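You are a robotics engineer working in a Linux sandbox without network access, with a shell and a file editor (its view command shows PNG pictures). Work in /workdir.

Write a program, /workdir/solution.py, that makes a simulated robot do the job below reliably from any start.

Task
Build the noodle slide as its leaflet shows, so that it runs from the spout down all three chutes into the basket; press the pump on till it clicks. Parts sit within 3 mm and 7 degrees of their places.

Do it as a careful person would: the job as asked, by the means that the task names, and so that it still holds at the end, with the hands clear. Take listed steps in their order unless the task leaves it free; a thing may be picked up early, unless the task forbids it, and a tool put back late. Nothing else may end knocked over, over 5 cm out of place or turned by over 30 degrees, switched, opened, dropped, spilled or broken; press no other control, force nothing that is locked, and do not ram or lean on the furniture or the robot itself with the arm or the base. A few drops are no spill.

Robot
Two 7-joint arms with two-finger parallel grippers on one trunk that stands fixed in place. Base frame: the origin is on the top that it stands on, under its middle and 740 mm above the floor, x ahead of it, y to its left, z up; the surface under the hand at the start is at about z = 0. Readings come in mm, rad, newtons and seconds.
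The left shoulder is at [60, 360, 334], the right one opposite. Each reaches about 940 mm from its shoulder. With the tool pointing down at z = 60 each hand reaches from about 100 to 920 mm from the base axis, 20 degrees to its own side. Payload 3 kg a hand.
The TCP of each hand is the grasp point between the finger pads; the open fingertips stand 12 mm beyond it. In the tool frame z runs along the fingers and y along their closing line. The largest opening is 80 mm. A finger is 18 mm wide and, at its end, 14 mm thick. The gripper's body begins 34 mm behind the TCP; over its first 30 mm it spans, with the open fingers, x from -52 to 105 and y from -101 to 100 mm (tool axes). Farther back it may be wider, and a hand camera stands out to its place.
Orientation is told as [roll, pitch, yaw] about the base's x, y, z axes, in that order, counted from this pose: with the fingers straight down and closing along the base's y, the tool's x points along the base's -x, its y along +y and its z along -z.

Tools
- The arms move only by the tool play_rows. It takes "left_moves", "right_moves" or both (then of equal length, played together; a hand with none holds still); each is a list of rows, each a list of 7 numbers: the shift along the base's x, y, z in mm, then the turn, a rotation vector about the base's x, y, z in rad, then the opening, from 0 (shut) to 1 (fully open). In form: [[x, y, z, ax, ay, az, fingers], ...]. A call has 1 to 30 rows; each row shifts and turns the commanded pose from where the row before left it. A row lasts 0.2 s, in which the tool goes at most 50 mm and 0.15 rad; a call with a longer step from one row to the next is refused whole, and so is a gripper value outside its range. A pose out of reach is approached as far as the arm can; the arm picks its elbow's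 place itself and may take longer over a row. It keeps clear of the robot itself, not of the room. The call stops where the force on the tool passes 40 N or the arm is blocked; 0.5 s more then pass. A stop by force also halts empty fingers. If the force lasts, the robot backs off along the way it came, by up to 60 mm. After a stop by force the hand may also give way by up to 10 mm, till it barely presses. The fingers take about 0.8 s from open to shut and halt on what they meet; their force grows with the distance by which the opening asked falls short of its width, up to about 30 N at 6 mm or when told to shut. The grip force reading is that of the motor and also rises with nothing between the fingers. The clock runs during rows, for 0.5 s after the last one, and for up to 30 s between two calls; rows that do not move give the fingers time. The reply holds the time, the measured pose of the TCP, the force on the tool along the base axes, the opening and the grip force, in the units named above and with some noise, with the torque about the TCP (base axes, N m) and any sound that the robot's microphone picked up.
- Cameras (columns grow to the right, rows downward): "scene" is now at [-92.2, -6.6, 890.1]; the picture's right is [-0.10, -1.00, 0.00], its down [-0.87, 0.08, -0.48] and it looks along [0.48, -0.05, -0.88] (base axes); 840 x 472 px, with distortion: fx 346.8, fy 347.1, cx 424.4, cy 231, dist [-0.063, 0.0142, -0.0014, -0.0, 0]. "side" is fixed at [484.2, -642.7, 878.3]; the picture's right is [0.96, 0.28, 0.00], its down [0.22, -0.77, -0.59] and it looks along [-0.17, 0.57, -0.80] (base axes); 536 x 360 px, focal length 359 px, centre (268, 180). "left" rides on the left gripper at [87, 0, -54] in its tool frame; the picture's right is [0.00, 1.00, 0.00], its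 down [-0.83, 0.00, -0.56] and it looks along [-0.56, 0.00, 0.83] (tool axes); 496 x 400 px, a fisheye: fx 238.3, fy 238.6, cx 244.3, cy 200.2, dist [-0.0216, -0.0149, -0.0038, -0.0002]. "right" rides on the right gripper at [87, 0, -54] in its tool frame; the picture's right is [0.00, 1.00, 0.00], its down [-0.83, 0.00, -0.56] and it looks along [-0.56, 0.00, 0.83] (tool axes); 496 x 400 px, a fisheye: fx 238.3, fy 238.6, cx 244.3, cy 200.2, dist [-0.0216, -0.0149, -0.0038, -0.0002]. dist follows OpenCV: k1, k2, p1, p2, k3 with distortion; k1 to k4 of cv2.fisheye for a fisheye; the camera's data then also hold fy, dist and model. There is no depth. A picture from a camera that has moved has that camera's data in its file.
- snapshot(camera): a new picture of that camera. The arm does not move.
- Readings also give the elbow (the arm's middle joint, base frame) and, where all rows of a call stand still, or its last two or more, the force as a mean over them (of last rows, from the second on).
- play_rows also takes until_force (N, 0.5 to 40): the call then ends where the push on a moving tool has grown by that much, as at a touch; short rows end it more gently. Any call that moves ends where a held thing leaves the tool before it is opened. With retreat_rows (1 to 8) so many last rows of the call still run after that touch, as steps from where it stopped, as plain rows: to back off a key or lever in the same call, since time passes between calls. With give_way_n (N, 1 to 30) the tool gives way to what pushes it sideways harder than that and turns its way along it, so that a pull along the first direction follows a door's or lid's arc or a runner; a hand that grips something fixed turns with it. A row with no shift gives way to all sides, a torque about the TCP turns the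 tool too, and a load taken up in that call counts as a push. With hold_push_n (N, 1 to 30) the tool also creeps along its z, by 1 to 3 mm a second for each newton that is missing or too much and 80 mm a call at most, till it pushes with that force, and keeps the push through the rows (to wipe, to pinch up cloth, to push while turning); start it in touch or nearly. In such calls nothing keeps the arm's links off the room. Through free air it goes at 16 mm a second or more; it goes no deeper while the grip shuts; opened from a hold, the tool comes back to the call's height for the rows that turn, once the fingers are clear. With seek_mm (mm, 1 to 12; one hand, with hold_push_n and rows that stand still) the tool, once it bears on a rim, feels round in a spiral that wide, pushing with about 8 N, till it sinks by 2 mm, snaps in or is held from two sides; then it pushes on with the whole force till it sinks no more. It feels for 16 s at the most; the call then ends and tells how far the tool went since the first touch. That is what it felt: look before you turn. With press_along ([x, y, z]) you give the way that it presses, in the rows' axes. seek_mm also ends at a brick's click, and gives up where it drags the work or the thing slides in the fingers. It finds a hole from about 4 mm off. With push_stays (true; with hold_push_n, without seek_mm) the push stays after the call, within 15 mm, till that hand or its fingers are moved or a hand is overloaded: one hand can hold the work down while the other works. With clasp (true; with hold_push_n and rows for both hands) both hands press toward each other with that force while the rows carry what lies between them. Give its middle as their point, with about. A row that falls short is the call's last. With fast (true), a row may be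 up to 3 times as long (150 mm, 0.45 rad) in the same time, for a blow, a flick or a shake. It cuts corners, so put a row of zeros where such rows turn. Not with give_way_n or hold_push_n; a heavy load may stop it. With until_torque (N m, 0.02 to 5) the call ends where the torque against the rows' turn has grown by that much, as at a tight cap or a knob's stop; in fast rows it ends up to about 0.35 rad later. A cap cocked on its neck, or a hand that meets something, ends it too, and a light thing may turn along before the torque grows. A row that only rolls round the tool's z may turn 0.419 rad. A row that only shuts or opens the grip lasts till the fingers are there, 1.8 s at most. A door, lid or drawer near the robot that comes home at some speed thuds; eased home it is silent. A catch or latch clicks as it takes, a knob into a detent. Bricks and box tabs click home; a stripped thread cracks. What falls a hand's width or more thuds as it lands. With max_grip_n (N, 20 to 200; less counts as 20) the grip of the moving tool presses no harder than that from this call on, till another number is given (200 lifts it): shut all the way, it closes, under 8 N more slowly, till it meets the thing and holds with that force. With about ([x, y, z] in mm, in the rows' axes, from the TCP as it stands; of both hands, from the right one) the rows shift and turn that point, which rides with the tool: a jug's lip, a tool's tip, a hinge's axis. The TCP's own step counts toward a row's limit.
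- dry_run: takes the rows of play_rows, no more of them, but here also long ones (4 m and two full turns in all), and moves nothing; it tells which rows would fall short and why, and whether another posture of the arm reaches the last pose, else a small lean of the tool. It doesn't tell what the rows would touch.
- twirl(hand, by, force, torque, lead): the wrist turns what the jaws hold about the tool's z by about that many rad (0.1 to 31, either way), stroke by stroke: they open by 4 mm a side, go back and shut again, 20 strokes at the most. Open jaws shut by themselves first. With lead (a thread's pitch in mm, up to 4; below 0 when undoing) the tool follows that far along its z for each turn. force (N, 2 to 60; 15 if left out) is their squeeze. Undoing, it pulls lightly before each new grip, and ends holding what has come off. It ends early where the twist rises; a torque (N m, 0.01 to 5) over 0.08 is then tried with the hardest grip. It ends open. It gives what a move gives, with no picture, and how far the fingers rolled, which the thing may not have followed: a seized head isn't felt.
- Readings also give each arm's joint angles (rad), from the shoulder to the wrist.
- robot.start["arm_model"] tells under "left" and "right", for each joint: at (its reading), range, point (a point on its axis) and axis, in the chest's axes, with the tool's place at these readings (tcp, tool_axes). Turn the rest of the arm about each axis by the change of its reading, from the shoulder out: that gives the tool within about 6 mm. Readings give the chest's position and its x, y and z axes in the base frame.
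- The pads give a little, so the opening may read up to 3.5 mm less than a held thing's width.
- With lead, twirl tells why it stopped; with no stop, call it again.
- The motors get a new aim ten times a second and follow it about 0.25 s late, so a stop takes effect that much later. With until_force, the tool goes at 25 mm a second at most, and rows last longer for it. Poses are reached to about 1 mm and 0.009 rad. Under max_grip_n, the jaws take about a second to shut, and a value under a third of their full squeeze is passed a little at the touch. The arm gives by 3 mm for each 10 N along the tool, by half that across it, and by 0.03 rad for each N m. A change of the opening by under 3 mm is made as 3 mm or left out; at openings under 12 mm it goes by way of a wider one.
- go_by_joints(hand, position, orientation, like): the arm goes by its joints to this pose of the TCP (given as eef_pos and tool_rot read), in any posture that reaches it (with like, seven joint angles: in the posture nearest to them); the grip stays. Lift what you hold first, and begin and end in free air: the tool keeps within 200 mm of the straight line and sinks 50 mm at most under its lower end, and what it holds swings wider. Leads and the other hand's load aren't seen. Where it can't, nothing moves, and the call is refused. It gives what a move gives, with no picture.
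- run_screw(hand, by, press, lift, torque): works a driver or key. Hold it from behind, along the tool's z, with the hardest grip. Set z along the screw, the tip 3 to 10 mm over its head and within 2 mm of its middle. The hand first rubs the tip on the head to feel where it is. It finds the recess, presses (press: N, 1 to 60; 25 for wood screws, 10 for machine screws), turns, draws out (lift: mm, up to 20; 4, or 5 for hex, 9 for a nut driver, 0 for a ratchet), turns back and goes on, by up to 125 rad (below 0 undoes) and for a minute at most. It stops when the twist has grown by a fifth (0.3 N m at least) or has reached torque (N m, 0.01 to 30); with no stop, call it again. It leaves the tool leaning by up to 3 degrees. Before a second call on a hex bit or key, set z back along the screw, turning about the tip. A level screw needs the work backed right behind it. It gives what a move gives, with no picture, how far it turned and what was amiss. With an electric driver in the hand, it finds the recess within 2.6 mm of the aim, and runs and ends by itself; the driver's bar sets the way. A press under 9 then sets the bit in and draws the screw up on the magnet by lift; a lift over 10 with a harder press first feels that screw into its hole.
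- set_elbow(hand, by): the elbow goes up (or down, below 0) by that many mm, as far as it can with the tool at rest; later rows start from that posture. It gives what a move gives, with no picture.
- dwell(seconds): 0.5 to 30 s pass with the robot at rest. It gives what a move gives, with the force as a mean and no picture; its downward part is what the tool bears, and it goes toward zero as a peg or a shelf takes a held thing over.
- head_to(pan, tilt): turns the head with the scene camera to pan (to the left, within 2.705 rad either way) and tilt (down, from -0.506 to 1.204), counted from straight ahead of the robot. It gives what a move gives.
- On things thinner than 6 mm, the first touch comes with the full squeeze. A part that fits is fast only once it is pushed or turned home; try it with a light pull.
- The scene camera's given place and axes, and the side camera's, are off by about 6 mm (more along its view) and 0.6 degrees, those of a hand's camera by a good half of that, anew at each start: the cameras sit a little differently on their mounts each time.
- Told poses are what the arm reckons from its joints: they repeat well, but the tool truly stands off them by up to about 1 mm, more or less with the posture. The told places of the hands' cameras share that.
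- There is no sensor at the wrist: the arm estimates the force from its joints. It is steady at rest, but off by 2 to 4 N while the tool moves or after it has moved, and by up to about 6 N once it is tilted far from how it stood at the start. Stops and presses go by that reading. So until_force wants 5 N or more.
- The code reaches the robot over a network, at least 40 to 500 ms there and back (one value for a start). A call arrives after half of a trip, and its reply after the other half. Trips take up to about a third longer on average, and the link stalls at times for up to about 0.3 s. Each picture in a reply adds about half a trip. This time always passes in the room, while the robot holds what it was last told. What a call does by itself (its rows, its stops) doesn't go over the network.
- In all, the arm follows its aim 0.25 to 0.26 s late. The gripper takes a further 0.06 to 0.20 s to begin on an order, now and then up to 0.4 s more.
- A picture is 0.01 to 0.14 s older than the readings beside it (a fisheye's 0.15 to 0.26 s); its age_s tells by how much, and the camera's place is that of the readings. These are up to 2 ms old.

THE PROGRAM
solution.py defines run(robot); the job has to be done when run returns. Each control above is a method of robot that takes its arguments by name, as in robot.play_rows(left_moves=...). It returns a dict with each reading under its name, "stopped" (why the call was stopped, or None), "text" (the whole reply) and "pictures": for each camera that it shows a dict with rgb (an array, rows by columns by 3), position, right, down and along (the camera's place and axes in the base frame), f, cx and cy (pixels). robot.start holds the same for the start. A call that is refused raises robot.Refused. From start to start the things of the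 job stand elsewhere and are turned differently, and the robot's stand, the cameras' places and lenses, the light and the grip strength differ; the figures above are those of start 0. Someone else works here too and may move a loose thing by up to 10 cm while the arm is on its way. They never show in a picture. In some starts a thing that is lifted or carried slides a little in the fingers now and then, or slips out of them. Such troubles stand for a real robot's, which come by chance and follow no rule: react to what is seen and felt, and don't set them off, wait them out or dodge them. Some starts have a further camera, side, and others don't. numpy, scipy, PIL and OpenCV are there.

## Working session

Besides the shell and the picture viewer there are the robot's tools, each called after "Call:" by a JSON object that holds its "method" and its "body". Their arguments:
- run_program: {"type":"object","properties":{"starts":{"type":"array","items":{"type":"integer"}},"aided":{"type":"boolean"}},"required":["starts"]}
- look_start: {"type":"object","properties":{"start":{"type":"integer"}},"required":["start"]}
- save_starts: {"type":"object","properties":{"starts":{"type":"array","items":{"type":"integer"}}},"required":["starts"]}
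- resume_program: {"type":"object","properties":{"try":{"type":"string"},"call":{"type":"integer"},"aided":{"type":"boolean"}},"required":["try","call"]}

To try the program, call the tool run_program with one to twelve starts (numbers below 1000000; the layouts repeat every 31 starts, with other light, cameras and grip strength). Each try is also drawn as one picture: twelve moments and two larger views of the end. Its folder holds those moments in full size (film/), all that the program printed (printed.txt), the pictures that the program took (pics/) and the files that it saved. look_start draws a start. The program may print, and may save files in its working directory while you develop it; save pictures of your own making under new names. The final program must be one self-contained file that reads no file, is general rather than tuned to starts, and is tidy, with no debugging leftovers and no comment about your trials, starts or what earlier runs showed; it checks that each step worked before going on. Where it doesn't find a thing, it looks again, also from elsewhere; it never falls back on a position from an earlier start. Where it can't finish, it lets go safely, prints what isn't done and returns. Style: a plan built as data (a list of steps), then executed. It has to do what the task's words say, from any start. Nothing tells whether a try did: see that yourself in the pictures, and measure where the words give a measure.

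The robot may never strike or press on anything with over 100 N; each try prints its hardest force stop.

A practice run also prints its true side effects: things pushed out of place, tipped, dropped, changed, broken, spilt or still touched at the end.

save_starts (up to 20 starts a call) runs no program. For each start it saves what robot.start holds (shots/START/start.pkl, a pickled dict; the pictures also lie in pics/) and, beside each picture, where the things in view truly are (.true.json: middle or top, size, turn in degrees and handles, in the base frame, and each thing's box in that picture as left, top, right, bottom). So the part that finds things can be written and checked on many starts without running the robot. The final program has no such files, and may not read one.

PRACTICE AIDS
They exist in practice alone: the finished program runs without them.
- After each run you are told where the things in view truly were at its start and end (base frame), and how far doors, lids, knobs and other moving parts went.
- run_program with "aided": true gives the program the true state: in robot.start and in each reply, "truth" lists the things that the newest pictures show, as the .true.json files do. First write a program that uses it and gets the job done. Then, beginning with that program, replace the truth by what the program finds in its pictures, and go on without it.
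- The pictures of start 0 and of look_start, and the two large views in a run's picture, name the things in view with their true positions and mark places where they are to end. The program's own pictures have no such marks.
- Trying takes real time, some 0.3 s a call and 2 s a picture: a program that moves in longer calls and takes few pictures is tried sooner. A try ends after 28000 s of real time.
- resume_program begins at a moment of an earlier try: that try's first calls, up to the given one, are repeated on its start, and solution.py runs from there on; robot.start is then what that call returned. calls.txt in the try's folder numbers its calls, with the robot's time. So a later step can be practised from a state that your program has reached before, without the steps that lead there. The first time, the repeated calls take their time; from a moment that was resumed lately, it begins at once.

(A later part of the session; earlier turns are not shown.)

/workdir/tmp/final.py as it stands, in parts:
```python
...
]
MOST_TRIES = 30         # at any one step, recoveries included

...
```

```bash
cd /workdir && export OMP_NUM_THREADS=1 OPENBLAS_NUM_THREADS=1 && sed -i 's/^MOST_TRIES = 30 /MOST_TRIES = 40 /' src/l_job.py && python build.py final && awk 'length>120' solution.py; cp solution.py tmp/final.py; python y7.py; wc solution.py; sed -n 1,560p solution.py
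```

```text
def run
def press
def inspect
  2594  16016 131977 solution.py
"""Builds the noodle slide as its leaflet shows.

The parts are found by fitting their shapes to the pictures of the hands' cameras. PLAN, at the end of this file, lists
the steps. For each, a grasp and a clear way are planned, with a hand-over where the part has to be turned; the part is
looked at before it is taken, in the fingers and in its place. After any trouble the robot looks again and goes on
from the first step that is not done.
"""

import collections
import functools
import itertools
from dataclasses import dataclass, field, replace

import cv2
import numpy as np
from scipy import ndimage
from scipy.spatial import cKDTree
from scipy.spatial.distance import cdist
from scipy.spatial.transform import Rotation

# ---------------------------------------------------------------------------
# Geometry. Lengths are in mm; a pose is a 4 x 4 matrix.
# ---------------------------------------------------------------------------

X, Y, Z = np.eye(3)
FINGERS_DOWN = np.diag([-1.0, 1.0, -1.0, 1.0])


def unit(v):
    return v / (np.linalg.norm(v, axis=-1, keepdims=True) + 1e-12)


def shift(*offset):
    T = np.eye(4)
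    T[:3, 3] = np.ravel(offset)
    return T


def spin(vector):
    """The pose that turns by a rotation vector."""
    T = np.eye(4)
    T[:3, :3] = cv2.Rodrigues(np.array(vector, float))[0]
    return T


def turn(axis, degrees):
    return spin(unit(np.asarray(axis, float)) * np.radians(degrees))


def frame(x, z, origin):
    """The pose with this z axis, and an x axis as near to x as can be."""
    z = unit(np.asarray(z, float))
    y = unit(np.cross(z, x))
    T = shift(origin)
    T[:3, :3] = np.column_stack([np.cross(y, z), y, z])
    return T


def inv(T):
    return np.linalg.inv(T)


def apply(T, points):
    return np.asarray(points) @ T[:3, :3].T + T[:3, 3]


def place_of(T):
    return T[:3, 3]


def nudged(T, step):
    """The pose shifted by step[:3] and turned by step[3:] about its origin."""
    return shift(place_of(T) + step[:3]) @ spin(step[3:]) @ shift(-place_of(T)) @ T


def step_between(A, B):
    """The step that nudges A onto B."""
    vector = Rotation.from_matrix(B[:3, :3] @ A[:3, :3].T).as_rotvec()
    return np.concatenate([place_of(B) - place_of(A), vector])


def gap_between(A, B):
    """Distance in mm and angle in degrees between two poses."""
    step = step_between(A, B)
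    return np.linalg.norm(step[:3]), np.degrees(np.linalg.norm(step[3:]))


def poses_between(A, B, mm, rad):
    """Evenly spaced poses after A, up to B."""
    step = step_between(A, B)
    count = int(max(np.linalg.norm(step[:3]) / mm, np.linalg.norm(step[3:]) / rad)) + 1
    return [nudged(A, step * (i + 1) / count) for i in range(count)]


def yaw_of(T):
    return np.degrees(np.arctan2(T[1, 0] - T[0, 1], T[0, 0] + T[1, 1]))


def tilt_of(T):
    return np.degrees(np.arccos(np.clip(T[2, 2], -1, 1)))


def upright(x, y, z, yaw):
    return shift(x, y, z) @ turn(Z, yaw)


def wrap(angle, period=360.0):
    return (angle + period / 2) % period - period / 2


# ---------------------------------------------------------------------------
# Shapes of the parts. Each has its origin in the middle of its foot, z up.
# ---------------------------------------------------------------------------

PEG_LENGTH = 14.0
COLOURS = ("green", "blue", "red", "yellow", "dark", "straw", "white", "pale", "any")


class Mesh:
    """Coloured sheets of quads, with samples along their edges (to fit) and on their faces (to collide)."""

    def __init__(self, *sheets, spacing=2.5):
        self.sheets, self.patches = sheets, []
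        triangles, edges, colours = [], [], []
        for colour, grid in sheets:
            a, b, c, d = grid[:-1, :-1], grid[:-1, 1:], grid[1:, 1:], grid[1:, :-1]
            normals = unit(np.cross(c - a, d - b))
            triangles += [np.stack(t, axis=2).reshape(-1, 3, 3) for t in ((a, b, c), (a, c, d))]
            rings = np.concatenate([normals[:1], normals, normals[-1:]])
            closed = np.allclose(grid[:, 0], grid[:, -1])
            ends = (normals[:, -1:], normals[:, :1]) if closed else (normals[:, :1], normals[:, -1:])
            columns = np.concatenate([ends[0], normals, ends[1]], axis=1)
            around = np.stack([grid[:, :-1], grid[:, 1:], rings[:-1], rings[1:]], axis=2)
            along = np.stack([grid[:-1], grid[1:], columns[:, :-1], columns[:, 1:]], axis=2)
            edges += [around.reshape(-1, 4, 3), (along[:, :-1] if closed else along).reshape(-1, 4, 3)]
            colours += [COLOURS.index(colour)] * (len(edges[-1]) + len(edges[-2]))
            quads = np.stack([a, b, c, d], axis=2).reshape(-1, 4, 3)
            self.patches.append((colour, thinned(np.concatenate([quad_samples(q, spacing) for q in quads]), spacing)))
        triangles = np.concatenate(triangles)
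        normals = np.cross(triangles[:, 1] - triangles[:, 0], triangles[:, 2] - triangles[:, 0])
        solid = np.linalg.norm(normals, axis=1) > 1e-6
        self.triangles, self.normals = triangles[solid], unit(normals[solid])
        self._sample_edges(np.concatenate(edges), np.array(colours), spacing)
        self.skin = np.concatenate([points for _, points in self.patches])
        self.sparse_skin = thinned(self.skin, 5)
        self.corners = np.unique(self.triangles.reshape(-1, 3).round(3), axis=0)
        self.middle = (self.corners.min(axis=0) + self.corners.max(axis=0)) / 2
        self.radius = np.linalg.norm(self.corners - self.middle, axis=1).max()

    def _sample_edges(self, edges, colours, spacing):
        length = np.linalg.norm(edges[:, 1] - edges[:, 0], axis=1)
        bend = np.sum(edges[:, 2] * edges[:, 3], axis=1)
        keep = (length > 0.1) & (bend < 0.9999)
        edges, length, bend, colours = edges[keep], length[keep], bend[keep], colours[keep]
        count = np.maximum(np.round(length / spacing), 1).astype(int)
        index = np.repeat(np.arange(len(edges)), count)
        along = np.concatenate([(np.arange(n) + 0.5) / n for n in count])[:, None]
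        self.edge_points = edges[index, 0] * (1 - along) + edges[index, 1] * along
        self.edge_spans = ((edges[:, 1] - edges[:, 0]) / count[:, None])[index]
        self.edge_faces = edges[index, 2:]
        self.edge_sharp = bend[index] < 0.8
        self.edge_colours = colours[index]

    def depth(self, eye, rays):
        """How far unit rays from the eye go till they meet the mesh (inf where they miss)."""
        corners = self.triangles - eye
        offsets = np.sum(corners[:, 0] * self.normals, axis=1)
        facing = offsets < 0
        corners, offsets, normals = corners[facing], offsets[facing], self.normals[facing]
        sides = np.cross(corners, np.roll(corners, -1, axis=1)).astype(np.float32)
        single = rays.astype(np.float32)
        ray, face = np.nonzero((single @ sides[:, 0].T <= 0) & (single @ sides[:, 1].T <= 0)
                               & (single @ sides[:, 2].T <= 0))
        depth = np.full(len(rays), np.inf)
        np.minimum.at(depth, ray, np.abs(offsets[face] / (np.sum(rays[ray] * normals[face], axis=1) - 1e-9)))
        return depth


def quad_samples(quad, spacing):
    sides = np.linalg.norm(quad - np.roll(quad, -1, axis=0), axis=1)
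    s, t = (np.linspace(0, 1, int(max(sides[i], sides[i + 2]) / spacing) + 2) for i in (0, 1))
    s, t = s[:, None, None], t[None, :, None]
    return ((1 - t) * ((1 - s) * quad[0] + s * quad[1]) + t * ((1 - s) * quad[3] + s * quad[2])).reshape(-1, 3)


def thinned(points, spacing):
    """One of the points from each cube of this size."""
    return points[np.unique(np.floor(points / spacing).astype(int), axis=0, return_index=True)[1]]


def lathe(profile, sides=24, sweep=(0, 360)):
    """A profile of (radius, height), listed with the solid on its left, turned about z."""
    radius, height = np.transpose(profile)[:, :, None]
    angle = np.radians(np.linspace(*sweep, sides + 1))
    return np.stack(np.broadcast_arrays(radius * np.cos(angle), radius * np.sin(angle), height), axis=2)


def square(profile):
    """Like lathe, with a square section; the profile gives half widths."""
    return lathe([(r * np.sqrt(2), z) for r, z in profile], 4, (45, 405))


def tray(half_x, half_y, profile):
    """Like lathe, drawn out to a rectangle with round corners."""
    quarters = [lathe(profile, 3, (90 * k, 90 * k + 90)) + [sx * half_x, sy * half_y, 0]
                for k, (sx, sy) in enumerate([(1, 1), (-1, 1), (-1, -1), (1, -1)])]
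    return np.concatenate(quarters + [quarters[0][:, :1]], axis=1)


def peg(z):
    return square([(6, z), (6, z + PEG_LENGTH - 1.5), (4.5, z + PEG_LENGTH), (0, z + PEG_LENGTH)])


def socket():
    """The mouth of the socket in a part's foot."""
    return square([(0, -0.05), (6.4, -0.05), (6.4, 0.05)])


def trough(start, end, outer, inner):
    """The lower half of a pipe that runs along x."""
    angle = np.radians(np.linspace(180, 360, 13))
    arc = np.column_stack([np.zeros(13), np.cos(angle), np.sin(angle)])
    section = np.concatenate([arc * outer, arc[::-1] * inner, arc[:1] * outer])
    core = np.concatenate([arc, arc[::-1], arc[:1]]) * (outer + inner) / 2
    return np.stack([core + X * start, section + X * start, section + X * end, core + X * end])


@dataclass(eq=False)
class Grip:
    """A way to take a part: the pads' middle on the origin of the pose, closing along its y."""
    pose: np.ndarray
    width: float
    pitches: tuple          # degrees by which the hand may lean about the closing line
    cost: float = 0.0
    all_round: bool = True  # it may be turned about the part's axis


@dataclass(eq=False)
class Kind:
    name: str
    colour: str             # what it is looked for by
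    mesh: Mesh
    attitudes: tuple = ((0, 0),)    # (roll, pitch) in degrees, in which it can come to rest
    grips: tuple = ()
    rivals: tuple = ()      # moves of it that leave it looking much the same
    filling: str = None     # the colour of what it holds, which is not to be taken for a part
    count: int = 1
    round_body: bool = False
    keyed: bool = False     # round, but for a square socket
    top: float = 0.0        # height of the face under its peg
    band: float = 200.0     # it is looked for up to this height
    yaws: tuple = ()        # the ways it can face, if not all
    blind: tuple = ()       # directions from which it is seen end on, and does not show how it leans

    @property
    def hides_socket(self):
        """Whether only a look from below tells how it is turned."""
        return self.keyed and not self.top


POSTS = {"black post": ("dark", -108.0, 70.0), "red post": ("red", -30.0, 8.0),
         "first green post": ("green", 37.5, -70.0), "second green post": ("green", 90.0, 17.5),
         "third green post": ("green", 2.5, 70.0)}
POST_TOP, BASIN_FLOOR, BASIN_RIM, RING = 36.0, 4.0, (140.0, 115.0), (-76.0, -62.0)
CHUTE_AXIS = shift(0, 0, 42.3) @ turn(Y, 5)
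TUMBLED = tuple((0, pitch) for pitch in (0, 23, 45, 65, 90, 112))
STEEP, SIDEWAYS = (0, 15, 30, 45), (60, 75, 90, 105, 120, 135, 150, 180)
AWKWARD = 5.0           # the cost of a grip that is for need only


def cylinder(radius, low, high, sides=24):
    return lathe([(0, low), (radius, low), (radius, high), (0, high)], sides)


def basin_mesh():
    sheets = [("blue", tray(123.65, 98.25, [(0, 0), (8, 0), (11, 34.3), (8.8, 34.3), (5.8, BASIN_FLOOR)]))]
    for colour, x, y in POSTS.values():
        sheets += [(colour, cylinder(15.45, 0, POST_TOP) + [x, y, 0]), (colour, peg(POST_TOP) + [x, y, 0])]
    around = np.radians(np.arange(-90, 271, 30))
    tube = np.column_stack([32.2 + 2 * np.cos(around), 11.9 + 2 * np.sin(around)])
    return Mesh(*sheets, ("white", lathe(tube) + [*RING, 0]), spacing=3.5)


def leaflet_mesh():
    section = np.array([[0, -97, 5], [0, -95, 4], [0, 56, 265], [0, 54, 266], [0, -97, 5]], float)
    core = np.tile(section[:4].mean(axis=0), (5, 1))
    return Mesh(("white", np.stack([core - X * 210, section - X * 210, section + X * 210, core + X * 210])), spacing=7)


def chute_mesh():
    end_plate = lathe([(0, -87.5), (19.5, -87.5), (19.5, -85.5), (0, -85.5)], 12, (-90, 90))
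    return Mesh(("green", apply(CHUTE_AXIS, trough(-87.5, 87.4, 20.0, 16.9))),
                ("green", apply(CHUTE_AXIS @ turn(Y, 90), end_plate)),
                ("green", cylinder(12.7, 0, 23)), spacing=3)


def spout_mesh():
    nozzle = lathe([(0, 12.7), (5.6, 12.7), (5.6, 28.5), (3, 32), (0, 32)], 12) + [42.3, 0, 0]
    return Mesh(("yellow", cylinder(13.6, 0, 35.7)), ("yellow", nozzle),
                ("yellow", apply(shift(0, 0, 28.2) @ turn(Y, 90), cylinder(5.5, 10, 42, 12))))


def dish_mesh():
    bowl = lathe([(0, 0), (13.9, 0), (13.9, 15.1), (26.9, 34.3), (21, 28.9)])
    return Mesh(("red", bowl), ("any", lathe([(21, 28.9), (0, 28.9)])), ("any", socket()))


def basket_mesh():
    profile = [(0, 0), (28.9, 0), (38, 49.6), (41.1, 50.5), (38.1, 50.6), (26.9, 2.7), (0, 2.7)]
    return Mesh(("straw", lathe(profile, 32)), spacing=3)


def pad_mesh():
    """The back half of a finger's pad, in the tool frame with the hand shut."""
    outline = np.array([[1, 0, -1], [-1, 0, -1], [-1, 0, 1], [1, 0, 1], [1, 0, -1]]) * [9.8, 0, 7.07]
    return Mesh(("dark", np.stack([outline + 3 * Y, outline + 9.2 * Y, 0 * outline + 9.2 * Y]) + 1.33 * Z), spacing=1)


def pegged_kind(name, colour, peg_colour, radius, height, low_grip, **more):
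    grips = [Grip(shift(0, 0, height - 8.5), 2 * radius, STEEP), Grip(shift(0, 0, low_grip), 2 * radius, SIDEWAYS),
             Grip(shift(0, 0, height - 10), 2 * radius, SIDEWAYS[:4], 3.0),
             *(Grip(shift(0, 0, z), 2 * radius, (45, *SIDEWAYS[:6]), AWKWARD) for z in (4, height / 2, height - 4))]
    if height + PEG_LENGTH < 65:
        grips.append(Grip(shift(0, 0, (height + PEG_LENGTH) / 2) @ turn(X, 90), height + PEG_LENGTH, (0,), AWKWARD))
    mesh = Mesh((colour, cylinder(radius, 0, height)), (peg_colour, peg(height)), ("any", socket()))
    end_for_end = shift(0, 0, height) @ turn(X, 180)
    return Kind(name, colour, mesh, grips=grips, rivals=(end_for_end,), round_body=True, keyed=True, top=height, **more)


def chute_grips():
    """Across the trough, by the foot, or by one wall at an angle below its rim."""
    grips = [Grip(CHUTE_AXIS @ shift(x, 0, -1), 40.0, (0, 15, 30), abs(x) / 20, False) for x in range(-60, 61, 20)]
    grips.append(Grip(shift(0, 0, 6) @ turn(Z, 90), 25.6, SIDEWAYS, all_round=False))
    for x, side, angle in itertools.product((0, -25, 25, -50, 50), (0, 180), (20, 30)):
        inner, rim = 16.9 * np.cos(np.radians(angle)), 16.9 * np.sin(np.radians(angle))
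        wall = shift(x, 0, 0) @ turn(Z, side) @ turn(X, -angle) @ shift(0, (20 + inner) / 2, 10 - rim)
        grips.append(Grip(CHUTE_AXIS @ wall, 20 - inner, (0, 15), AWKWARD + abs(x) / 20, False))
    return grips


PAD = Kind("pad", "dark", pad_mesh())
FOOT = Kind("foot of an arm", "white", Mesh(("white", cylinder(88, 0, 150)), spacing=4))
BASIN = Kind("basin", "blue", basin_mesh(), rivals=(turn(Z, 180),))
LEAFLET = Kind("leaflet", "white", leaflet_mesh(), band=50.0, yaws=tuple(range(-120, -59, 4)),
               rivals=tuple(shift(x, 0, 0) for x in range(-190, 191, 20)))
JOINT = pegged_kind("joint", "green", "pale", 15.05, 42.0, 9.5, attitudes=TUMBLED, count=6)
PUMP = pegged_kind("pump", "dark", "dark", 20.0, 45.0, 11, attitudes=TUMBLED)
RISER = pegged_kind("riser", "white", "white", 12.0, 140.0, 80, attitudes=((0, 0), (0, 90)))
DISH = Kind("dish", "red", dish_mesh(), ((0, 0), (0, 30), (0, 69), (0, 180)), round_body=True, keyed=True,
            filling="green", grips=(Grip(shift(0, 0, 33.5), 53.6, (0, 15, 30)),
                                    Grip(shift(0, 0, 5.5), 27.8, (75, 90, 105, 120, 150, 180))))
BASKET = Kind("basket", "straw", basket_mesh(), ((0, 0), (0, 13), (0, 76), (0, 180)), round_body=True,
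              grips=(Grip(shift(0, 36, 39) @ turn(X, -12.5), 5.0, STEEP), Grip(shift(0, 0, 9), 63.0, SIDEWAYS, 3.0)))
SPOUT = Kind("spout", "yellow", spout_mesh(),
             ((0, 0), (0, 22), (0, -22), (25, 0), (-25, 0), (90, 10), (-90, 10), (180, 0)), blind=(Z,),
             grips=(Grip(shift(0, 0, 26), 27.6, STEEP), Grip(shift(0, 0, 9), 27.6, SIDEWAYS),
                    Grip(shift(0, 0, 17.85) @ turn(X, 90), 35.7, (0,), AWKWARD),
                    *(Grip(shift(27, 0, 28.2) @ turn(X, roll), 11.0, STEEP[:3], AWKWARD, False)
                      for roll in range(0, 360, 30))))
CHUTE = Kind("chute", "green", chute_mesh(),
             ((0, 0), (0, 12), (0, -14), (0, -24), (22, 0), (-22, 0), (80, 0), (-80, 0), (180, -5)),
             chute_grips(), (turn(Z, 180), CHUTE_AXIS @ turn(Z, 180) @ inv(CHUTE_AXIS)), count=3, blind=(X, -X))
PARTS = (BASKET, DISH, PUMP, SPOUT, CHUTE, JOINT, RISER)


# ---------------------------------------------------------------------------
# The robot's own shape and kinematics
# ---------------------------------------------------------------------------

MAX_OPENING = 80.0
CAMERA_ON_TOOL = frame(Y, [-0.5623, 0.0, 0.8269], [86.6, 0.0, -53.4])

# Boxes in the tool frame, as (lowest corner, highest corner).
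PALM_BOXES = np.array([
    [[-20, -101, -60], [20, 101, -34]],
    [[-30, -102, -110], [30, 102, -52]],
    [[-52, -19, -83], [-28, 19, -44]],
    [[-46, -46, -250], [46, 46, -105]],
    [[-32, -92, -162], [32, 100, -105]],
    [[28, -7, -98], [84, 7, -66]],
    [[75, -15, -82], [112, 15, -46]],
], float)
CAMERA_BOXES = [5, 6]
FINGER_BOXES = np.array([
    [[-9, 0, -7], [9, 14.5, 12]],
    [[-10, 3, -17], [10, 21, -7]],
    [[-10.5, 4, -35], [10.5, 26.5, -17]],
], float)
HAND_EXTENT = np.array([[[-52, -102, -250], [112, 102, 12]]], float)
# Balls round an arm's foot and shoulder, however it is turned: (mm below the shoulder, radius).
TRUNK = (*((down, 85) for down in range(320, 190, -20)), (170, 78), (135, 72), (100, 72), (0, 125))
PAD_MIDDLE = 2.0
MOST_SWING = 2.0        # rad; beyond it the shoulder is wound up, and few ways lead on
FAR = 25.0              # gaps count up to here


@functools.lru_cache
def hand_boxes(opening):
    one = FINGER_BOXES + Y * opening / 2
    other = one.copy()
    other[:, :, 1] = -one[:, ::-1, 1]
    return np.concatenate([PALM_BOXES, one, other])


def box_corners(boxes):
    return np.concatenate([list(itertools.product(*box.T)) for box in boxes])


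@functools.cache
def hand_skin(opening):
    """Points on the hand's faces."""
    points = []
    for low, high in hand_boxes(opening):
        grid = np.array(list(itertools.product(*(np.linspace(a, b, int((b - a) / 8) + 2) for a, b in zip(low, high)))))
        points.append(grid[((grid == low) | (grid == high)).any(axis=1)])
    return np.concatenate(points)


def box_distances(points, boxes):
    """How far each point is from the nearest box."""
    points = np.ascontiguousarray(points.T)
    outside = np.maximum(np.maximum(boxes[:, 0, :, None] - points, points - boxes[:, 1, :, None]), 0)
    return np.sqrt((outside * outside).sum(axis=1).min(axis=0))


class Cloud:
    """Points, kept in small clusters so that those near a hand are quickly found."""

    def __init__(self, points):
        self.tree = cKDTree(points)
        self.clusters = points[np.pad(self.tree.indices, (0, -len(points) % 24), "edge")].reshape(-1, 24, 3)
        self.centres = self.clusters.mean(axis=1)
        self.radii = np.linalg.norm(self.clusters - self.centres[:, None], axis=2).max(axis=1)

    def gap(self, tool, opening):
        """The gap to a hand, up to FAR."""
        axes, place, boxes = tool[:3, :3], place_of(tool), hand_boxes(opening)
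        near = box_distances((self.centres - place) @ axes, HAND_EXTENT) - self.radii < FAR
        distances, radii = box_distances((self.centres[near] - place) @ axes, boxes), self.radii[near]
        points = self.clusters[near][distances - radii < (distances + radii).min(initial=FAR)].reshape(-1, 3)
        return box_distances((points - place) @ axes, boxes).min(initial=FAR)


class Arm:
    """Kinematics of one arm, for many postures at once, and balls that enclose its links."""

    def __init__(self, start, side):
        model = start["arm_model"][side]
        chest = shift(start["chest position"])
        chest[:3, :3] = np.transpose(start["chest axes"])
        self.at = np.array(model["at"])
        self.low, self.high = np.transpose(model["range"])
        self.points = apply(chest, model["point"])
        self.axes = unit(np.array(model["axis"]) @ chest[:3, :3].T)
        self.tool = chest @ frame(model["tool_axes"][0], model["tool_axes"][2], model["tcp"])
        self.shoulder = self.points[1]
        self.trunk = np.array([[*self.shoulder - Z * down, radius] for down, radius in TRUNK])
        self.sense = np.sign(self.axes[0, 2])
        self.twists = np.zeros((7, 4, 4))
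        self.twists[:, :3, :3] = np.cross(np.eye(3), self.axes[:, None])
        self.twists[:, :3, 3] = np.cross(self.points, self.axes)
        self._enclose_links()

    def _enclose_links(self):
        _, shoulder, bend, elbow, wrist, _, flange = self.points
        _, pitch2, _, pitch4, roll5, pitch6, _ = self.axes
        upper = unit(bend - shoulder)
        fore = roll5 * np.sign(roll5 @ (wrist - elbow))
        along = self.tool[:3, 2]
        balls = [(0, shoulder - Z * d, 62) for d in (280, 235, 190, 145, 100)]
        pedestal = len(balls)
        balls += [(0, shoulder - pitch2 * d, 60) for d in (20, 75)]
        balls += [(1, shoulder + pitch2 * d, 60) for d in (20, 75)]
        balls += [(1, shoulder + upper * d, 60) for d in (110, 170)]
        balls += [(2, bend - upper * d, 57) for d in (90, 40)]
        balls += [(2, elbow + pitch4 * d, 55) for d in (15, 60)]
        balls += [(3, elbow - pitch4 * d, 55) for d in (15, 60)]
        balls += [(3, wrist - fore * d, 58) for d in (330, 280)]
        balls += [(4, wrist - fore * a + pitch6 * b, r) for a, b, r in
                  ((220, 0, 60), (175, 45, 50), (120, 80, 36), (70, 88, 36), (0, 45, 58), (0, 78, 54))]
        balls += [(5, wrist, 52), (5, flange - along * 100, 52), (5, flange - along * 140, 52)]
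        balls += [(6, flange - along * 40, 48)]
        self.ball_link = np.array([b[0] for b in balls])
        self.ball_centre = np.array([[*b[1], 1.0] for b in balls])
        self.ball_radius = np.array([b[2] for b in balls], float)
        self.berth = self.ball_radius + np.where(np.arange(len(balls)) < pedestal, 41, 10)  # the robot keeps this off

    def links(self, q):
        """How each link has moved since the model's readings: (postures, 7, 4, 4)."""
        angle = (np.atleast_2d(q) - self.at)[:, :, None, None]
        moved = np.eye(4) + np.sin(angle) * self.twists + (1 - np.cos(angle)) * (self.twists @ self.twists)
        for i in range(1, 7):
            moved[:, i] = moved[:, i - 1] @ moved[:, i]
        return moved

    def tools(self, q):
        return self.links(q)[:, 6] @ self.tool

    def balls(self, q):
        return (self.links(q)[:, self.ball_link, :3] @ self.ball_centre[:, :, None])[..., 0]

    def solve(self, q, goals, rounds):
        """Least joint motion from q towards tool poses; also tells which were reached."""
        q = np.array(np.atleast_2d(q), float)
        lever = 250.0
        for k in range(rounds + 1):
            moved = self.links(q)
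            tool = moved[:, 6] @ self.tool
            twist = Rotation.from_matrix(goals[..., :3, :3] @ tool[:, :3, :3].transpose(0, 2, 1)).as_rotvec()
            error = np.hstack([(goals[..., :3, 3] - tool[:, :3, 3]) / lever, twist])
            size = np.linalg.norm(error, axis=1, keepdims=True)
            if k == rounds or size.max() < 1e-3:
                break
            axes = (moved[:, :, :3, :3] @ self.axes[:, :, None])[..., 0]
            points = (moved[:, :, :3, :3] @ self.points[:, :, None])[..., 0] + moved[:, :, :3, 3]
            J = np.concatenate([np.cross(axes, tool[:, None, :3, 3] - points) / lever, axes], axis=2)
            error *= np.minimum(1, 0.5 / (size + 1e-9))
            for _ in range(2):
                normal = J.transpose(0, 2, 1) @ J + 2e-3 * np.eye(6)
                step = (J @ np.linalg.solve(normal, error[:, :, None]))[..., 0]
                pinned = ((q >= self.high) & (step > 0)) | ((q <= self.low) & (step < 0))
                if not pinned.any():
                    break
                J = J * ~pinned[:, :, None]
            q = np.clip(q + step, self.low, self.high)
        return q, size[:, 0] < 5e-3

    def follow(self, q, poses):
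        """The postures in which the arm goes through the poses, or None where it can't or would wind itself up."""
        postures, most_swing = [], max(MOST_SWING, abs(q[2]) + 0.3)
        for pose in poses:
            (q,), (reached,) = self.solve(q, pose, 5)
            if not reached or self.slack(q) < 0.03 or abs(q[2]) > most_swing:
                return None
            postures.append(q)
        return np.array(postures)

    def postures(self, goals, swings=(0.0, -0.6, 0.6, -1.2, 1.2)):
        """Postures with the elbow swung to either side: (goals, swings, 7), and which reach."""
        goals = np.repeat(np.reshape(goals, (-1, 4, 4)), len(swings), axis=0)
        swing = np.resize(swings, len(goals))
        flange = goals[:, :3, 3] - 200 * goals[:, :3, 2] - self.shoulder
        bearing = np.arctan2(flange[:, 1], flange[:, 0])
        far = np.clip((np.hypot(flange[:, 0], flange[:, 1]) - 300) / 450, 0, 1)
        yaw = np.arctan2(-goals[:, 1, 0] - goals[:, 0, 1], goals[:, 1, 1] - goals[:, 0, 0])
        middle = (self.low[6] + self.high[6]) / 2
        roll = middle + wrap(self.sense * (bearing - yaw) - middle, 2 * np.pi)
        seeds = np.column_stack([self.sense * bearing + 0.9 * swing, 0.2 + 0.6 * far + 0.3 * np.abs(swing),
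                                 -swing, 2.6 - 1.3 * far, 0.7 * swing, np.full(len(goals), 1.0), roll])
        q, reached = self.solve(np.clip(seeds, self.low, self.high), goals, 30)
        reached &= (np.abs(q[:, [0, 2]]) < MOST_SWING).all(axis=1)
        return q.reshape(-1, len(swings), 7), reached.reshape(-1, len(swings))

    def slack(self, q):
        """How far the tightest joint is from its end, in rad."""
        return np.minimum(q - self.low, self.high - q).min(axis=-1)

    def strain(self, q):
        """How awkward a posture is: near a joint's end, with the elbow swung out, or stretched."""
        return (12 * max(0.0, 0.27 - self.slack(q)) + 0.7 * abs(q[2]) + 4 * max(0.0, abs(q[2]) - 0.9)
```

```bash
cd /workdir && sed -n 560,1080p solution.py
```

```text
        return (12 * max(0.0, 0.27 - self.slack(q)) + 0.7 * abs(q[2]) + 4 * max(0.0, abs(q[2]) - 0.9)
                + 0.3 * abs(q[4]) + 2 * max(0.0, 1.8 - q[3]))


# ---------------------------------------------------------------------------
# Pictures
# ---------------------------------------------------------------------------

def ramp(value, low, high):
    return np.clip((value - low) / (high - low), 0, 1)


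def colour_maps(rgb):
    """How well each pixel fits each colour, up to 255. The wooden top in the picture sets the white balance."""
    r, g, b = np.moveaxis(np.log(cv2.GaussianBlur(rgb, (0, 0), 0.6) + 8), -1, 0)
    red, blue = r - g, b - g
    wood = (red > 0.08) & (red < 0.5) & (blue < -0.22) & (blue > -0.55)
    light = g - np.median(g[g > 3])
    if wood.mean() > 0.05:
        red = red - np.clip(np.median(red[wood]) - 0.235, -0.08, 0.08)
        blue = blue - np.clip(np.median(blue[wood]) + 0.35, -0.08, 0.08)
        light = g - np.median(g[wood])
    cool, orange = blue - red, red + 0.3 * blue
    green = ramp(red + 0.5 * blue, -0.08, -0.18) * ramp(red, 0.13, 0.05) * ramp(blue, -0.1, -0.25)
    neutral = ramp(cool, 0.2, 0.05) * (1 - green)
    scarlet = ramp(red, 0.42, 0.6)
    ringed = ndimage.binary_fill_holes(cv2.dilate(np.uint8(red > 0.42), np.ones((3, 3))))
    maps = {"green": green,
            "pale": green * ramp(red, -0.25, -0.1),
            "blue": ramp(cool, 0.05, 0.35) * ramp(blue, -0.05, 0.08),
            "red": np.maximum(scarlet, cv2.erode(np.float32(ringed), np.ones((5, 5)))),
            "yellow": ramp(blue, -0.55, -0.75) * ramp(orange, 0.04, -0.02) * ramp(red, 0.05, 0.12),
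            "straw": ramp(blue, -0.42, -0.52) * ramp(orange, -0.02, 0.03) * ramp(red, 0.5, 0.42),
            "dark": neutral * ramp(cool, -0.45, -0.3) * ramp(light, 0.2, -0.15),
            "white": neutral * ramp(cool, -0.52, -0.32) * ramp(light, -0.3, 0.0),
            "any": np.zeros_like(red)}
    return {colour: np.uint8(np.round(255 * match)) for colour, match in maps.items()}


def sample(image, pixels):
    """The image's values at fractional pixels, of any array shape."""
    flat = np.asarray(pixels, np.float32).reshape(-1, 2)
    width = min(len(flat) + 1, 4096)
    padded = np.resize(flat, (len(flat) // width + 1, width, 2))
    values = cv2.remap(image, padded, None, cv2.INTER_LINEAR, borderMode=cv2.BORDER_REPLICATE)
    return values.reshape(-1, *image.shape[2:])[:len(flat)].reshape(pixels.shape[:-1] + image.shape[2:])


def box_depth(eye, rays, boxes):
    """How far unit rays go till they meet one of the boxes."""
    depth = np.full(len(rays), np.inf)
    for box in boxes:
        reach = (box - eye)[:, None] / (rays + 1e-9)
        enter, leave = reach.min(axis=0).max(axis=1), reach.max(axis=0).min(axis=1)
        depth = np.where((enter < leave) & (enter > 0), np.minimum(depth, enter), depth)
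    return depth


def ball_depth(eye, rays, centres, radii):
    """How far unit rays go till they meet one of the balls."""
    offsets = centres - eye
    along = rays @ offsets.T
    inside = radii ** 2 - np.sum(offsets ** 2, axis=1) + along ** 2
    met = (inside > 0) & (along > 0)
    return np.where(met, along - np.sqrt(np.abs(inside)), np.inf).min(axis=1, initial=np.inf)


class View:
    """A picture, where it was taken from, and what the robot itself hides in it."""

    def __init__(self, picture, told, mount, hands, balls, pads):
        self.rgb = np.asarray(picture["rgb"], np.float32)
        self.told, self.mount = told, mount
        self.hands, self.balls, self.pads = hands, balls, pads
        self.focal = np.array([picture["f"], picture.get("fy", picture["f"])])
        self.centre = np.array([picture["cx"], picture["cy"]]) - 0.5
        self.fisheye = picture.get("model") == "fisheye"
        self.distortion = np.array(picture.get("dist", np.zeros(5)), float)
        self.colours = colour_maps(self.rgb)
        self._robot_depth = None

    @property
    def pose(self):
        return self.told @ self.mount

    @property
    def eye(self):
        return place_of(self.pose)

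    def match(self, colour, pixels):
        """How well the picture fits a colour at these pixels, from 0 to 1."""
        return sample(self.colours[colour], pixels) / np.float32(255)

    def pixels(self, points):
        pose = self.pose
        x, y, z = np.moveaxis((points - place_of(pose)) @ pose[:3, :3], -1, 0)
        k = self.distortion
        if self.fisheye:
            r = np.hypot(x, y) + 1e-9
            t = np.arctan2(r, z)
            t2 = np.minimum(t * t, 1.7)
            scale = t * (1 + t2 * (k[0] + t2 * (k[1] + t2 * (k[2] + t2 * k[3])))) / r
            u, v = x * scale, y * scale
        else:
            a, b = x / np.maximum(z, 1.0), y / np.maximum(z, 1.0)
            r2 = np.minimum(a * a + b * b, 4.0)
            scale = 1 + r2 * (k[0] + r2 * (k[1] + r2 * k[4]))
            u = a * scale + 2 * k[2] * a * b + k[3] * (r2 + 2 * a * a)
            v = b * scale + 2 * k[3] * a * b + k[2] * (r2 + 2 * b * b)
        return np.stack([u, v], axis=-1) * self.focal + self.centre

    def rays(self, pixels):
        """Unit rays through pixels, in the base frame."""
        matrix = np.array([[self.focal[0], 0, self.centre[0]], [0, self.focal[1], self.centre[1]], [0, 0, 1]])
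        undistort = cv2.fisheye.undistortPoints if self.fisheye else cv2.undistortPoints
        flat = undistort(np.asarray(pixels, float).reshape(-1, 1, 2), matrix, self.distortion)[:, 0]
        return unit(np.column_stack([flat, np.ones(len(flat))])) @ self.pose[:3, :3].T

    def _depth_of_robot(self):
        height, width = self.rgb.shape[:2]
        grid = np.stack(np.meshgrid(np.arange(0, width, 3), np.arange(0, height, 3)), axis=-1)
        rays = self.rays(grid)
        depth = ball_depth(self.eye, rays, self.balls[:, :3], self.balls[:, 3])
        for tool, boxes in self.hands:
            depth = np.minimum(depth, box_depth(apply(inv(tool), self.eye), rays @ tool[:3, :3], boxes))
        depth = np.minimum(depth, 1e5).reshape(grid.shape[:2]).astype(np.float32)
        if self.fisheye:
            depth[np.linalg.norm(grid - self.centre, axis=-1) > 1.0 * self.focal[0]] = 0
        depth[[0, -1]] = depth[:, [0, -1]] = 0
        return cv2.erode(depth, np.ones((3, 3)))

    def shows(self, points, pixels):
        """Which points are in the picture and not behind the robot."""
        if self._robot_depth is None:
            self._robot_depth = self._depth_of_robot()
        cell = np.clip(np.round(pixels / 3).astype(int), 0, np.array(self._robot_depth.shape[::-1]) - 1)
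        return np.linalg.norm(points - self.eye, axis=-1) < self._robot_depth[cell[..., 1], cell[..., 0]]


# ---------------------------------------------------------------------------
# Fitting a shape's edges to pictures
# ---------------------------------------------------------------------------

CONVINCING = 0.16     # the least likeness at which a thing counts as seen
CERTAIN = 0.24        # and the least at which it needs no second look
STRIKING = 0.30       # and the least at which two pictures are enough
GAMMA = 2.2           # blur is even only in linear light


@dataclass(eq=False)
class Thing:
    kind: Kind
    pose: np.ndarray
    views: list = field(default_factory=list)       # pictures that show it where it now is
    clicked: bool = False

    @property
    def middle(self):
        return apply(self.pose, self.kind.mesh.middle)

    @property
    def skin(self):
        return apply(self.pose, self.kind.mesh.skin)


def hidden_by(things, eye, points):
    """Which points lie behind one of the things."""
    distance = np.linalg.norm(points - eye, axis=1)
    rays = (points - eye) / distance[:, None]
    hidden = np.zeros(len(points), bool)
    for thing in things:
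        offset, radius = thing.middle - eye, thing.kind.mesh.radius
        along = rays @ offset
        near = (offset @ offset - along ** 2 < radius ** 2) & (along - radius < distance) & ~hidden
        if near.any():
            depth = thing.kind.mesh.depth(apply(inv(thing.pose), eye), rays[near] @ thing.pose[:3, :3])
            hidden[near] = depth < distance[near] - 2.0
    return hidden


@dataclass
class Edges:
    """A thing's visible edge samples in one view, and where the picture has edges near them."""
    points: np.ndarray
    across: np.ndarray      # px that a sample moves across its edge for a shift of 1 mm
    length: np.ndarray      # px of edge that it stands for
    offset: np.ndarray      # px to the edge in the picture
    merit: np.ndarray


def match_edges(view, thing, others, reach):
    """Looks up to reach px to both sides of each visible edge sample."""
    mesh, pose, eye = thing.kind.mesh, thing.pose, view.eye
    own_eye = apply(inv(pose), eye)
    facing = np.einsum("nkj,nj->nk", mesh.edge_faces, mesh.edge_points - own_eye) < 0
    outline = facing[:, 0] != facing[:, 1]
    index = np.flatnonzero(outline | (facing[:, 0] & mesh.edge_sharp))
    if thing not in view.pads:
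        points = apply(pose, mesh.edge_points[index])
        index = index[view.shows(points, view.pixels(points))]
    stride = len(index) // 600 + 1
    index = index[::stride]
    distance = np.linalg.norm(mesh.edge_points[index] - own_eye, axis=1)
    rays = (mesh.edge_points[index] - own_eye) / distance[:, None]
    across = np.cross(rays, mesh.edge_spans[index])
    length = np.linalg.norm(across, axis=1) * stride * view.focal[0] / distance
    across = unit(across) * np.sign(np.sum(across * mesh.edge_faces[index].sum(axis=1), axis=1))[:, None]
    points = apply(pose, mesh.edge_points[index])
    keep = (mesh.depth(own_eye, unit(rays + across * 1e-4)) > distance - 1.5) & ~hidden_by(others, eye, points)
    if keep.sum() < 8:
        return None
    index, points, distance, length = index[keep], points[keep], distance[keep], length[keep]
    across = across[keep] @ pose[:3, :3].T
    middle = view.pixels(points)
    stroke = view.pixels(points + across * (distance / view.focal[0])[:, None]) - middle
    steps = np.arange(-round(2 * reach) - 5, round(2 * reach) + 6) / 2
    line = middle[:, None] + stroke[:, None] * steps[:, None]
    rgb, match = sample(view.rgb, line), np.zeros(line.shape[:2])
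    for colour in np.unique(mesh.edge_colours[index]):
        own = mesh.edge_colours[index] == colour
        match[own] = view.match(COLOURS[colour], line[own])
    light = rgb ** GAMMA / 255
    slope = np.linalg.norm(light[:, 5:-3] - light[:, 3:-5], axis=2)
    contrast = np.linalg.norm(rgb[:, 5:-3] - rgb[:, 3:-5], axis=2) / (rgb[:, 4:-4].mean(axis=2) + 40)
    drop = (match[:, :-8] + match[:, 2:-6] - match[:, 6:-2] - match[:, 8:]) / 2
    merit = contrast / (contrast + 0.15) * (0.6 + 0.6 * drop * outline[index, None])
    peak = (slope[:, 1:-1] >= slope[:, :-2]) & (slope[:, 1:-1] > slope[:, 2:])
    merit = merit[:, 1:-1] * peak
    steps = steps[5:-5]
    best = np.argmax(merit * (1 - 0.5 * (steps / reach) ** 2), axis=1)
    row = np.arange(len(best))
    before, at, after = (slope[row, best + k] for k in range(3))
    offset = steps[best] + np.clip(0.25 * (after - before) / (2 * at - before - after + 1e-6), -0.3, 0.3)
    return Edges(points, across * (view.focal[0] / distance)[:, None], length, offset, merit[row, best])


def stiffness(pose, about, sigmas):
    """Weights that tie a pose to a guess: three sigmas in mm, three in degrees, along the axes of about."""
    lever = np.cross(np.eye(3), place_of(about) - place_of(pose))
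    rows = np.block([[np.eye(3), -lever], [np.zeros((3, 3)), np.eye(3)]])
    rows = np.kron(np.eye(2), about[:3, :3].T) @ rows
    rows /= (np.array(sigmas) * np.repeat([1, np.pi / 180], 3))[:, None]
    return rows.T @ rows


def fit(things, views, others=(), reaches=(4, 3, 2, 2), ties=None, mounts=()):
    """Moves the things (and the camera mounts that are given) till their edges meet those in the views.

    ties maps a thing to a pose that is guessed for it and the stiffness of that guess."""
    size = 6 * (len(things) + len(mounts))
    for reach in reaches:
        rows, offsets, weights = [np.zeros((0, size))], [np.zeros(0)], [np.zeros(0)]
        for view, thing in [(v, t) for v in views for t in (*things, *(v.pads if mounts else ()))]:
            edges = match_edges(view, thing, [t for t in (*things, *others) if t is not thing], reach)
            if edges is None:
                continue
            J = np.zeros((len(edges.points), size))
            if thing in things:
                k, turning = things.index(thing), np.cross(edges.points - place_of(thing.pose), edges.across)
                J[:, 6 * k:6 * k + 6] = np.hstack([edges.across, turning])
            for k, mount in enumerate(mounts, len(things)):
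                if mount is view.mount:
                    axes, turning = view.pose[:3, :3], np.cross(edges.points - view.eye, edges.across)
                    J[:, 6 * k:6 * k + 6] = -np.hstack([edges.across @ axes, turning @ axes])
            rows.append(J)
            offsets.append(edges.offset)
            weights.append(edges.merit * edges.length / max(1.0, edges.length.sum() / 250))
        J, offset, weight = np.concatenate(rows), np.concatenate(offsets), np.concatenate(weights)
        tied = np.diag(np.resize([0.05] * 3 + [20.0] * 3, size))
        pull = np.zeros(size)
        guesses = [(thing.pose, *(ties or {}).get(thing, (thing.pose, np.zeros((6, 6))))) for thing in things]
        guesses += [(mount, np.eye(4), stiffness(mount, mount, [2, 2, 5, 0.3, 0.3, 0.3])) for mount in mounts]
        for k, (now, guess, stiff) in enumerate(guesses):
            tied[6 * k:6 * k + 6, 6 * k:6 * k + 6] += stiff
            pull[6 * k:6 * k + 6] = stiff @ step_between(now, guess)
        step = np.zeros(size)
        for tolerance in (0.7 * reach, 0.4 * reach, 0.25 * reach):
            w = weight / (1 + ((offset - J @ step) / tolerance) ** 2)
            step = np.linalg.solve(J.T @ (J * w[:, None]) + tied, J.T @ (w * offset) + pull)
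        for k, thing in enumerate(things):
            thing.pose = nudged(thing.pose, step[6 * k:6 * k + 6])
        for k, mount in enumerate(mounts, len(things)):
            mount[:] = mount @ nudged(np.eye(4), step[6 * k:6 * k + 6])


def fit_near(kind, guess, views, others, reaches, sigmas, about=None):
    """A thing of the kind, fitted while tied to a guessed pose by sigmas along the axes of about (or its own)."""
    thing = Thing(kind, guess)
    fit([thing], views, others, reaches, {thing: (guess, stiffness(guess, guess if about is None else about, sigmas))})
    return thing


def edge_support(thing, views, others=()):
    """How well the pictures bear out the thing's edges, from 0 to about 0.7."""
    found = [e for e in (match_edges(v, thing, others, 2) for v in views) if e is not None]
    if not found:
        return 0.0
    return (sum(np.sum(e.length * e.merit / (1 + (e.offset / 0.7) ** 2)) for e in found)
            / sum(e.length.sum() for e in found))


# ---------------------------------------------------------------------------
# Finding things: colour proposes poses, edges decide
# ---------------------------------------------------------------------------

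def colour_vote(views, colour, points, known):
    """The share of the views in which each point has the colour, leaving out what known things account for."""
    total, count = np.zeros(len(points)), np.full(len(points), 0.3)
    for view in views:
        free = np.ones(view.rgb.shape[:2], np.float32)
        for skin in (thing.skin for thing in known if colour in (thing.kind.colour, thing.kind.filling)):
            outline = view.pixels(skin)
            outline = outline[view.shows(skin, outline)]
            if len(outline):
                cv2.fillConvexPoly(free, cv2.convexHull(np.int32(outline.round())), 0)
        pixels = view.pixels(points)
        shown = view.shows(points, pixels) * sample(free, pixels)
        total += view.match(colour, pixels) * shown
        count += shown
    return total / count


@functools.cache
def templates(kind):
    """The kind at rest in many ways: the cell size, and for each way a pose, cells on it and cells beside it."""
    mesh, found = kind.mesh, []
    cell = max(5.0, mesh.radius / 20)
    for roll, pitch in kind.attitudes:
        turns = 1 if kind.round_body and pitch % 180 == 0 else 16 if mesh.radius < 60 else 36
        for yaw in kind.yaws or np.arange(turns) * 360 / turns:
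            pose = turn(Z, yaw) @ turn(Y, pitch) @ turn(X, roll) @ shift(-mesh.middle)
            pose = shift(0, 0, BASIN_FLOOR - apply(pose, mesh.corners)[:, 2].min()) @ pose
            skin = apply(pose, mesh.skin)
            on = np.unique(np.round(skin[skin[:, 2] < kind.band] / cell).astype(int), axis=0)
            half = np.abs(on[:, :2]).max() + 3
            footprint = np.zeros((2 * half + 1,) * 2, bool)
            footprint[on[:, 0] + half, on[:, 1] + half] = True
            away = ndimage.distance_transform_edt(~ndimage.binary_fill_holes(footprint))
            ring = np.argwhere((away > 0.9) & (away < 2.3)) - half
            spread = np.arange(120)
            beside = np.column_stack([ring[spread * len(ring) // 120], on[spread * 7919 % len(on), 2]])
            found.append((pose, on[spread * len(on) // 120], beside))
    return cell, *(np.array(column) for column in zip(*found))


@functools.cache
def square_ends(kind):
    """A round part's socket and peg, which alone tell how it is turned."""
    sheets = [("any", socket())] + [("any", peg(kind.top))] * bool(kind.top)
    return Kind("ends", "any", Mesh(*sheets, spacing=1.5))


def nearest_views(views, point, count):
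    seen = [v for v in views if v.shows(point, v.pixels(point))]
    return sorted(seen, key=lambda v: np.linalg.norm(v.eye - point) / v.focal[0])[:count]


def colour_share(thing, colour, patch, views, others):
    """How much of the colour the views have on a patch of the thing, and on how many samples they show the patch."""
    own = patch[::len(patch) // 60 + 1]
    points, total, count = apply(thing.pose, own), 0.0, 0
    for view in views:
        pixels, eye = view.pixels(points), apply(inv(thing.pose), view.eye)
        shown = view.shows(points, pixels) & ~hidden_by(others, view.eye, points)
        shown &= thing.kind.mesh.depth(eye, unit(own - eye)) > np.linalg.norm(own - eye, axis=1) - 12
        total += view.match(colour, pixels)[shown].sum()
        count += shown.sum()
    return total, count


def likeness(thing, views, others, leniency=1.0):
    """How well edges and colours bear out the thing; 0 where it is not in view. Leniency makes up for weak colours."""
    shares = [colour_share(thing, colour, patch, views, others)
              for colour, patch in thing.kind.mesh.patches if colour != "any"]
    body = ramp(shares[0][0] / (shares[0][1] + 4), 0.08, 0.35)
    fills = [ramp(total / count, -0.25, 0.3) for total, count in shares if count > 5]
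    return edge_support(thing, views, others) * min(1.0, leniency * body * np.mean(fills or 0))


def overlaps(thing, other):
    """Whether much of the thing would lie in the other, or under the leaflet."""
    axes = 2 if other.kind is LEAFLET else 3
    return np.mean(cKDTree(other.skin[:, :axes]).query(thing.skin[::3, :axes], distance_upper_bound=5)[0] < 5) > 0.3


def upright_tie(thing, z, give):
    """Ties a thing to standing straight at a height, within so many mm."""
    guess = upright(*place_of(thing.pose)[:2], z, yaw_of(thing.pose))
    return {thing: (guess, stiffness(thing.pose, guess, [100, 100, give, 0.05, 0.05, 100]))}


def best_fit(kind, guesses, views, others, reaches):
    """The guessed pose that fits best once it is refined, as (likeness, thing)."""
    tried = []
    for pose in guesses:
        thing = Thing(kind, pose)
        fit([thing], views, others, reaches, None if kind in PARTS else upright_tie(thing, 0, 0.05))
        tried.append((likeness(thing, views, others), thing))
    return max(tried, key=lambda entry: entry[0])


def find_mount(mount, views):
    """Sets a hand camera's mount about right, from where its pictures show the finger pads."""
    own, tried = [view for view in views if view.mount is mount][::2], []
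    for offset in itertools.product((0, -6, 6), (0, -6, 6), (0, -8, 8, -16, 16)):
        mount[:] = shift(offset)
        fit([], own, (), (12, 8, 5, 3, 2), mounts=[mount])
        tried.append((sum(edge_support(pad, [view]) for view in own for pad in view.pads), mount.copy()))
    mount[:] = max(tried, key=lambda entry: entry[0])[1]


def settle_peg(thing, views, others):
    """Turns a round part about its axis to where its peg and socket fit the views best. Tells how well they do."""
    ends, angles = square_ends(thing.kind), np.arange(0, 90, 5)
    support = [edge_support(Thing(ends, thing.pose @ turn(Z, a)), views, [thing, *others]) for a in angles]
    smooth = ndimage.gaussian_filter1d(support, 0.8, mode="wrap")
    if smooth.max() > 0.08:
        thing.pose = thing.pose @ turn(Z, wrap(angles[smooth.argmax()], 90))
    return smooth.max()


def colour_volume(views, colour, known, grid):
    """The colour's vote on a grid of points, worked out only where a coarse look finds some."""
    coarse = grid[1::3, 1::3, ::2]
    rough = colour_vote(views, colour, coarse.reshape(-1, 3), known).reshape(coarse.shape[:3])
    likely = cv2.resize(np.uint8(ndimage.maximum_filter(rough.max(axis=2), 3) > 0.2), grid.shape[1::-1]) > 0
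    vote = np.zeros(grid.shape[:3], np.float32)
    vote[likely] = colour_vote(views, colour, grid[likely].reshape(-1, 3), known).reshape(-1, grid.shape[2])
    for thing in known:
        cells = np.round((thing.skin - grid[0, 0, 0]) / (grid[1, 1, 1] - grid[0, 0, 0])).astype(int)
        vote[tuple(cells[((cells >= 0) & (cells < vote.shape)).all(axis=1)].T)] = -1
        if thing.kind is LEAFLET:
            vote[cKDTree(thing.skin[:, :2]).query(grid[:, :, 0, :2], distance_upper_bound=15)[0] < 15] = -1
    vote[ndimage.minimum_filter(vote, 3) < 0] = 0
    return vote


def proposals(kind, views, known, low, high, lift):
    """Places between two corners, up to lift above the table, and how well each template fits the colours there."""
    cell, _, on, beside = templates(kind)
    margin, height, lifts = np.abs(beside[..., :2]).max(), on[..., 2].max() + 1, int(lift / cell) + 1
    xs, ys = (np.arange(a - margin * cell, b + (margin + 1) * cell, cell) for a, b in zip(low, high))
    grid = np.stack(np.meshgrid(xs, ys, np.arange(height + lifts - 1) * cell, indexing="ij"), axis=-1)
    vote = colour_volume(views, kind.colour, known, grid)
    strongest = np.lib.stride_tricks.sliding_window_view(vote, height, axis=2).max(axis=3)
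    spots = np.argwhere(strongest[margin:-margin, margin:-margin, ::2] > (0.4 if kind in PARTS else -1))
    spots = spots * [1, 1, 2] + [margin, margin, 0]
    strides = np.array(vote.strides) // vote.itemsize
    index, flat = (spots @ strides)[:, None], vote.ravel()
    scores = [flat[index + a].mean(axis=1) - flat[index + b].mean(axis=1)
              for a, b in zip(on @ strides, beside @ strides)]
    return grid[tuple(spots.T)], np.array(scores)


def levelled(thing):
    """The pose, turned about the thing's middle till its axis is upright or level, whichever is nearer."""
    tilt, axis = tilt_of(thing.pose), np.cross(thing.pose[:3, 2], Z)
    return shift(thing.middle) @ turn(axis, wrap(tilt, 90)) @ shift(-thing.middle) @ thing.pose


def best_rival(thing, views, others, reaches):
    """The thing or one of its look-alike poses, whichever fits best, as (likeness, thing)."""
    kind, tried = thing.kind, []
    steepest = max(tilt_of(pose) for pose in templates(kind)[1]) + 15
    for pose in [thing.pose] + [levelled(thing)] * kind.round_body:
        for rival in [pose] + [pose @ move for move in kind.rivals if tilt_of(pose @ move) < steepest]:
            _, seen = best_fit(kind, [rival], views, others, reaches)
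            if kind.keyed:
                settle_peg(seen, views, others)
            tried.append(best_fit(kind, [seen.pose], views, others, (2, 2)))
    return max(tried, key=lambda entry: entry[0])


def seen_near(kind, guesses, views, others, cell):
    """The best fit within a cell or so of the guessed poses, as a list of (likeness, thing); empty if it is poor."""
    close = nearest_views(views, apply(guesses[0], kind.mesh.middle), 7)
    if len(close) < min(2, len(views)):
        return []
    _, thing = best_fit(kind, guesses, close, others, (1.4 * cell, cell, 3))
    score, thing = best_rival(thing, close, others, (cell, 4, 3))
    thing.views = close
    return [(score, thing)] if score > CONVINCING and not any(overlaps(thing, other) for other in others) else []


def witnesses(thing, others):
    """Those of the thing's views that show enough of it, and bear it out each on its own."""
    edges = [match_edges(view, thing, others, 2) for view in thing.views]
    return [view for view, seen in zip(thing.views, edges)
            if seen is not None and seen.length.sum() > 50 and likeness(thing, [view], others) > 0.8 * CONVINCING]


def find(kind, views, known, low, high, wanted, lift=0.0):
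    """Up to so many things of a kind, other than the known ones, as (likeness, thing), best first."""
    cell, poses = templates(kind)[:2]
    places, scores = proposals(kind, views, known, low, high, lift)
    found = []
    for _ in range(wanted + 7):
        certain = sum(score > CERTAIN and len(thing.views) > 2 for score, thing in found)
        if scores.max(initial=0) < 0.12 or certain == wanted:
            break
        near = np.linalg.norm(places - places[scores.max(axis=0).argmax()], axis=1) < 12 + kind.mesh.radius / 5
        local = np.where(near, scores, 0)
        guesses = [shift(places[local[k].argmax()]) @ poses[k] for k in np.argsort(-local.max(axis=1))[:14]]
        scores[:, near] = 0
        for score, thing in seen_near(kind, guesses, views, known + [thing for _, thing in found], cell):
            found.append((score, thing))
            scores[:, cKDTree(thing.skin[:, :2]).query(places[:, :2])[0] < 8] = 0
    return sorted(found, key=lambda entry: -entry[0])


# ---------------------------------------------------------------------------
# The robot's controls
# ---------------------------------------------------------------------------

SIDE = {"left": 1, "right": -1}
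OTHER = {"left": "right", "right": "left"}


class Trouble(Exception):
    """Something did not go as planned."""
```

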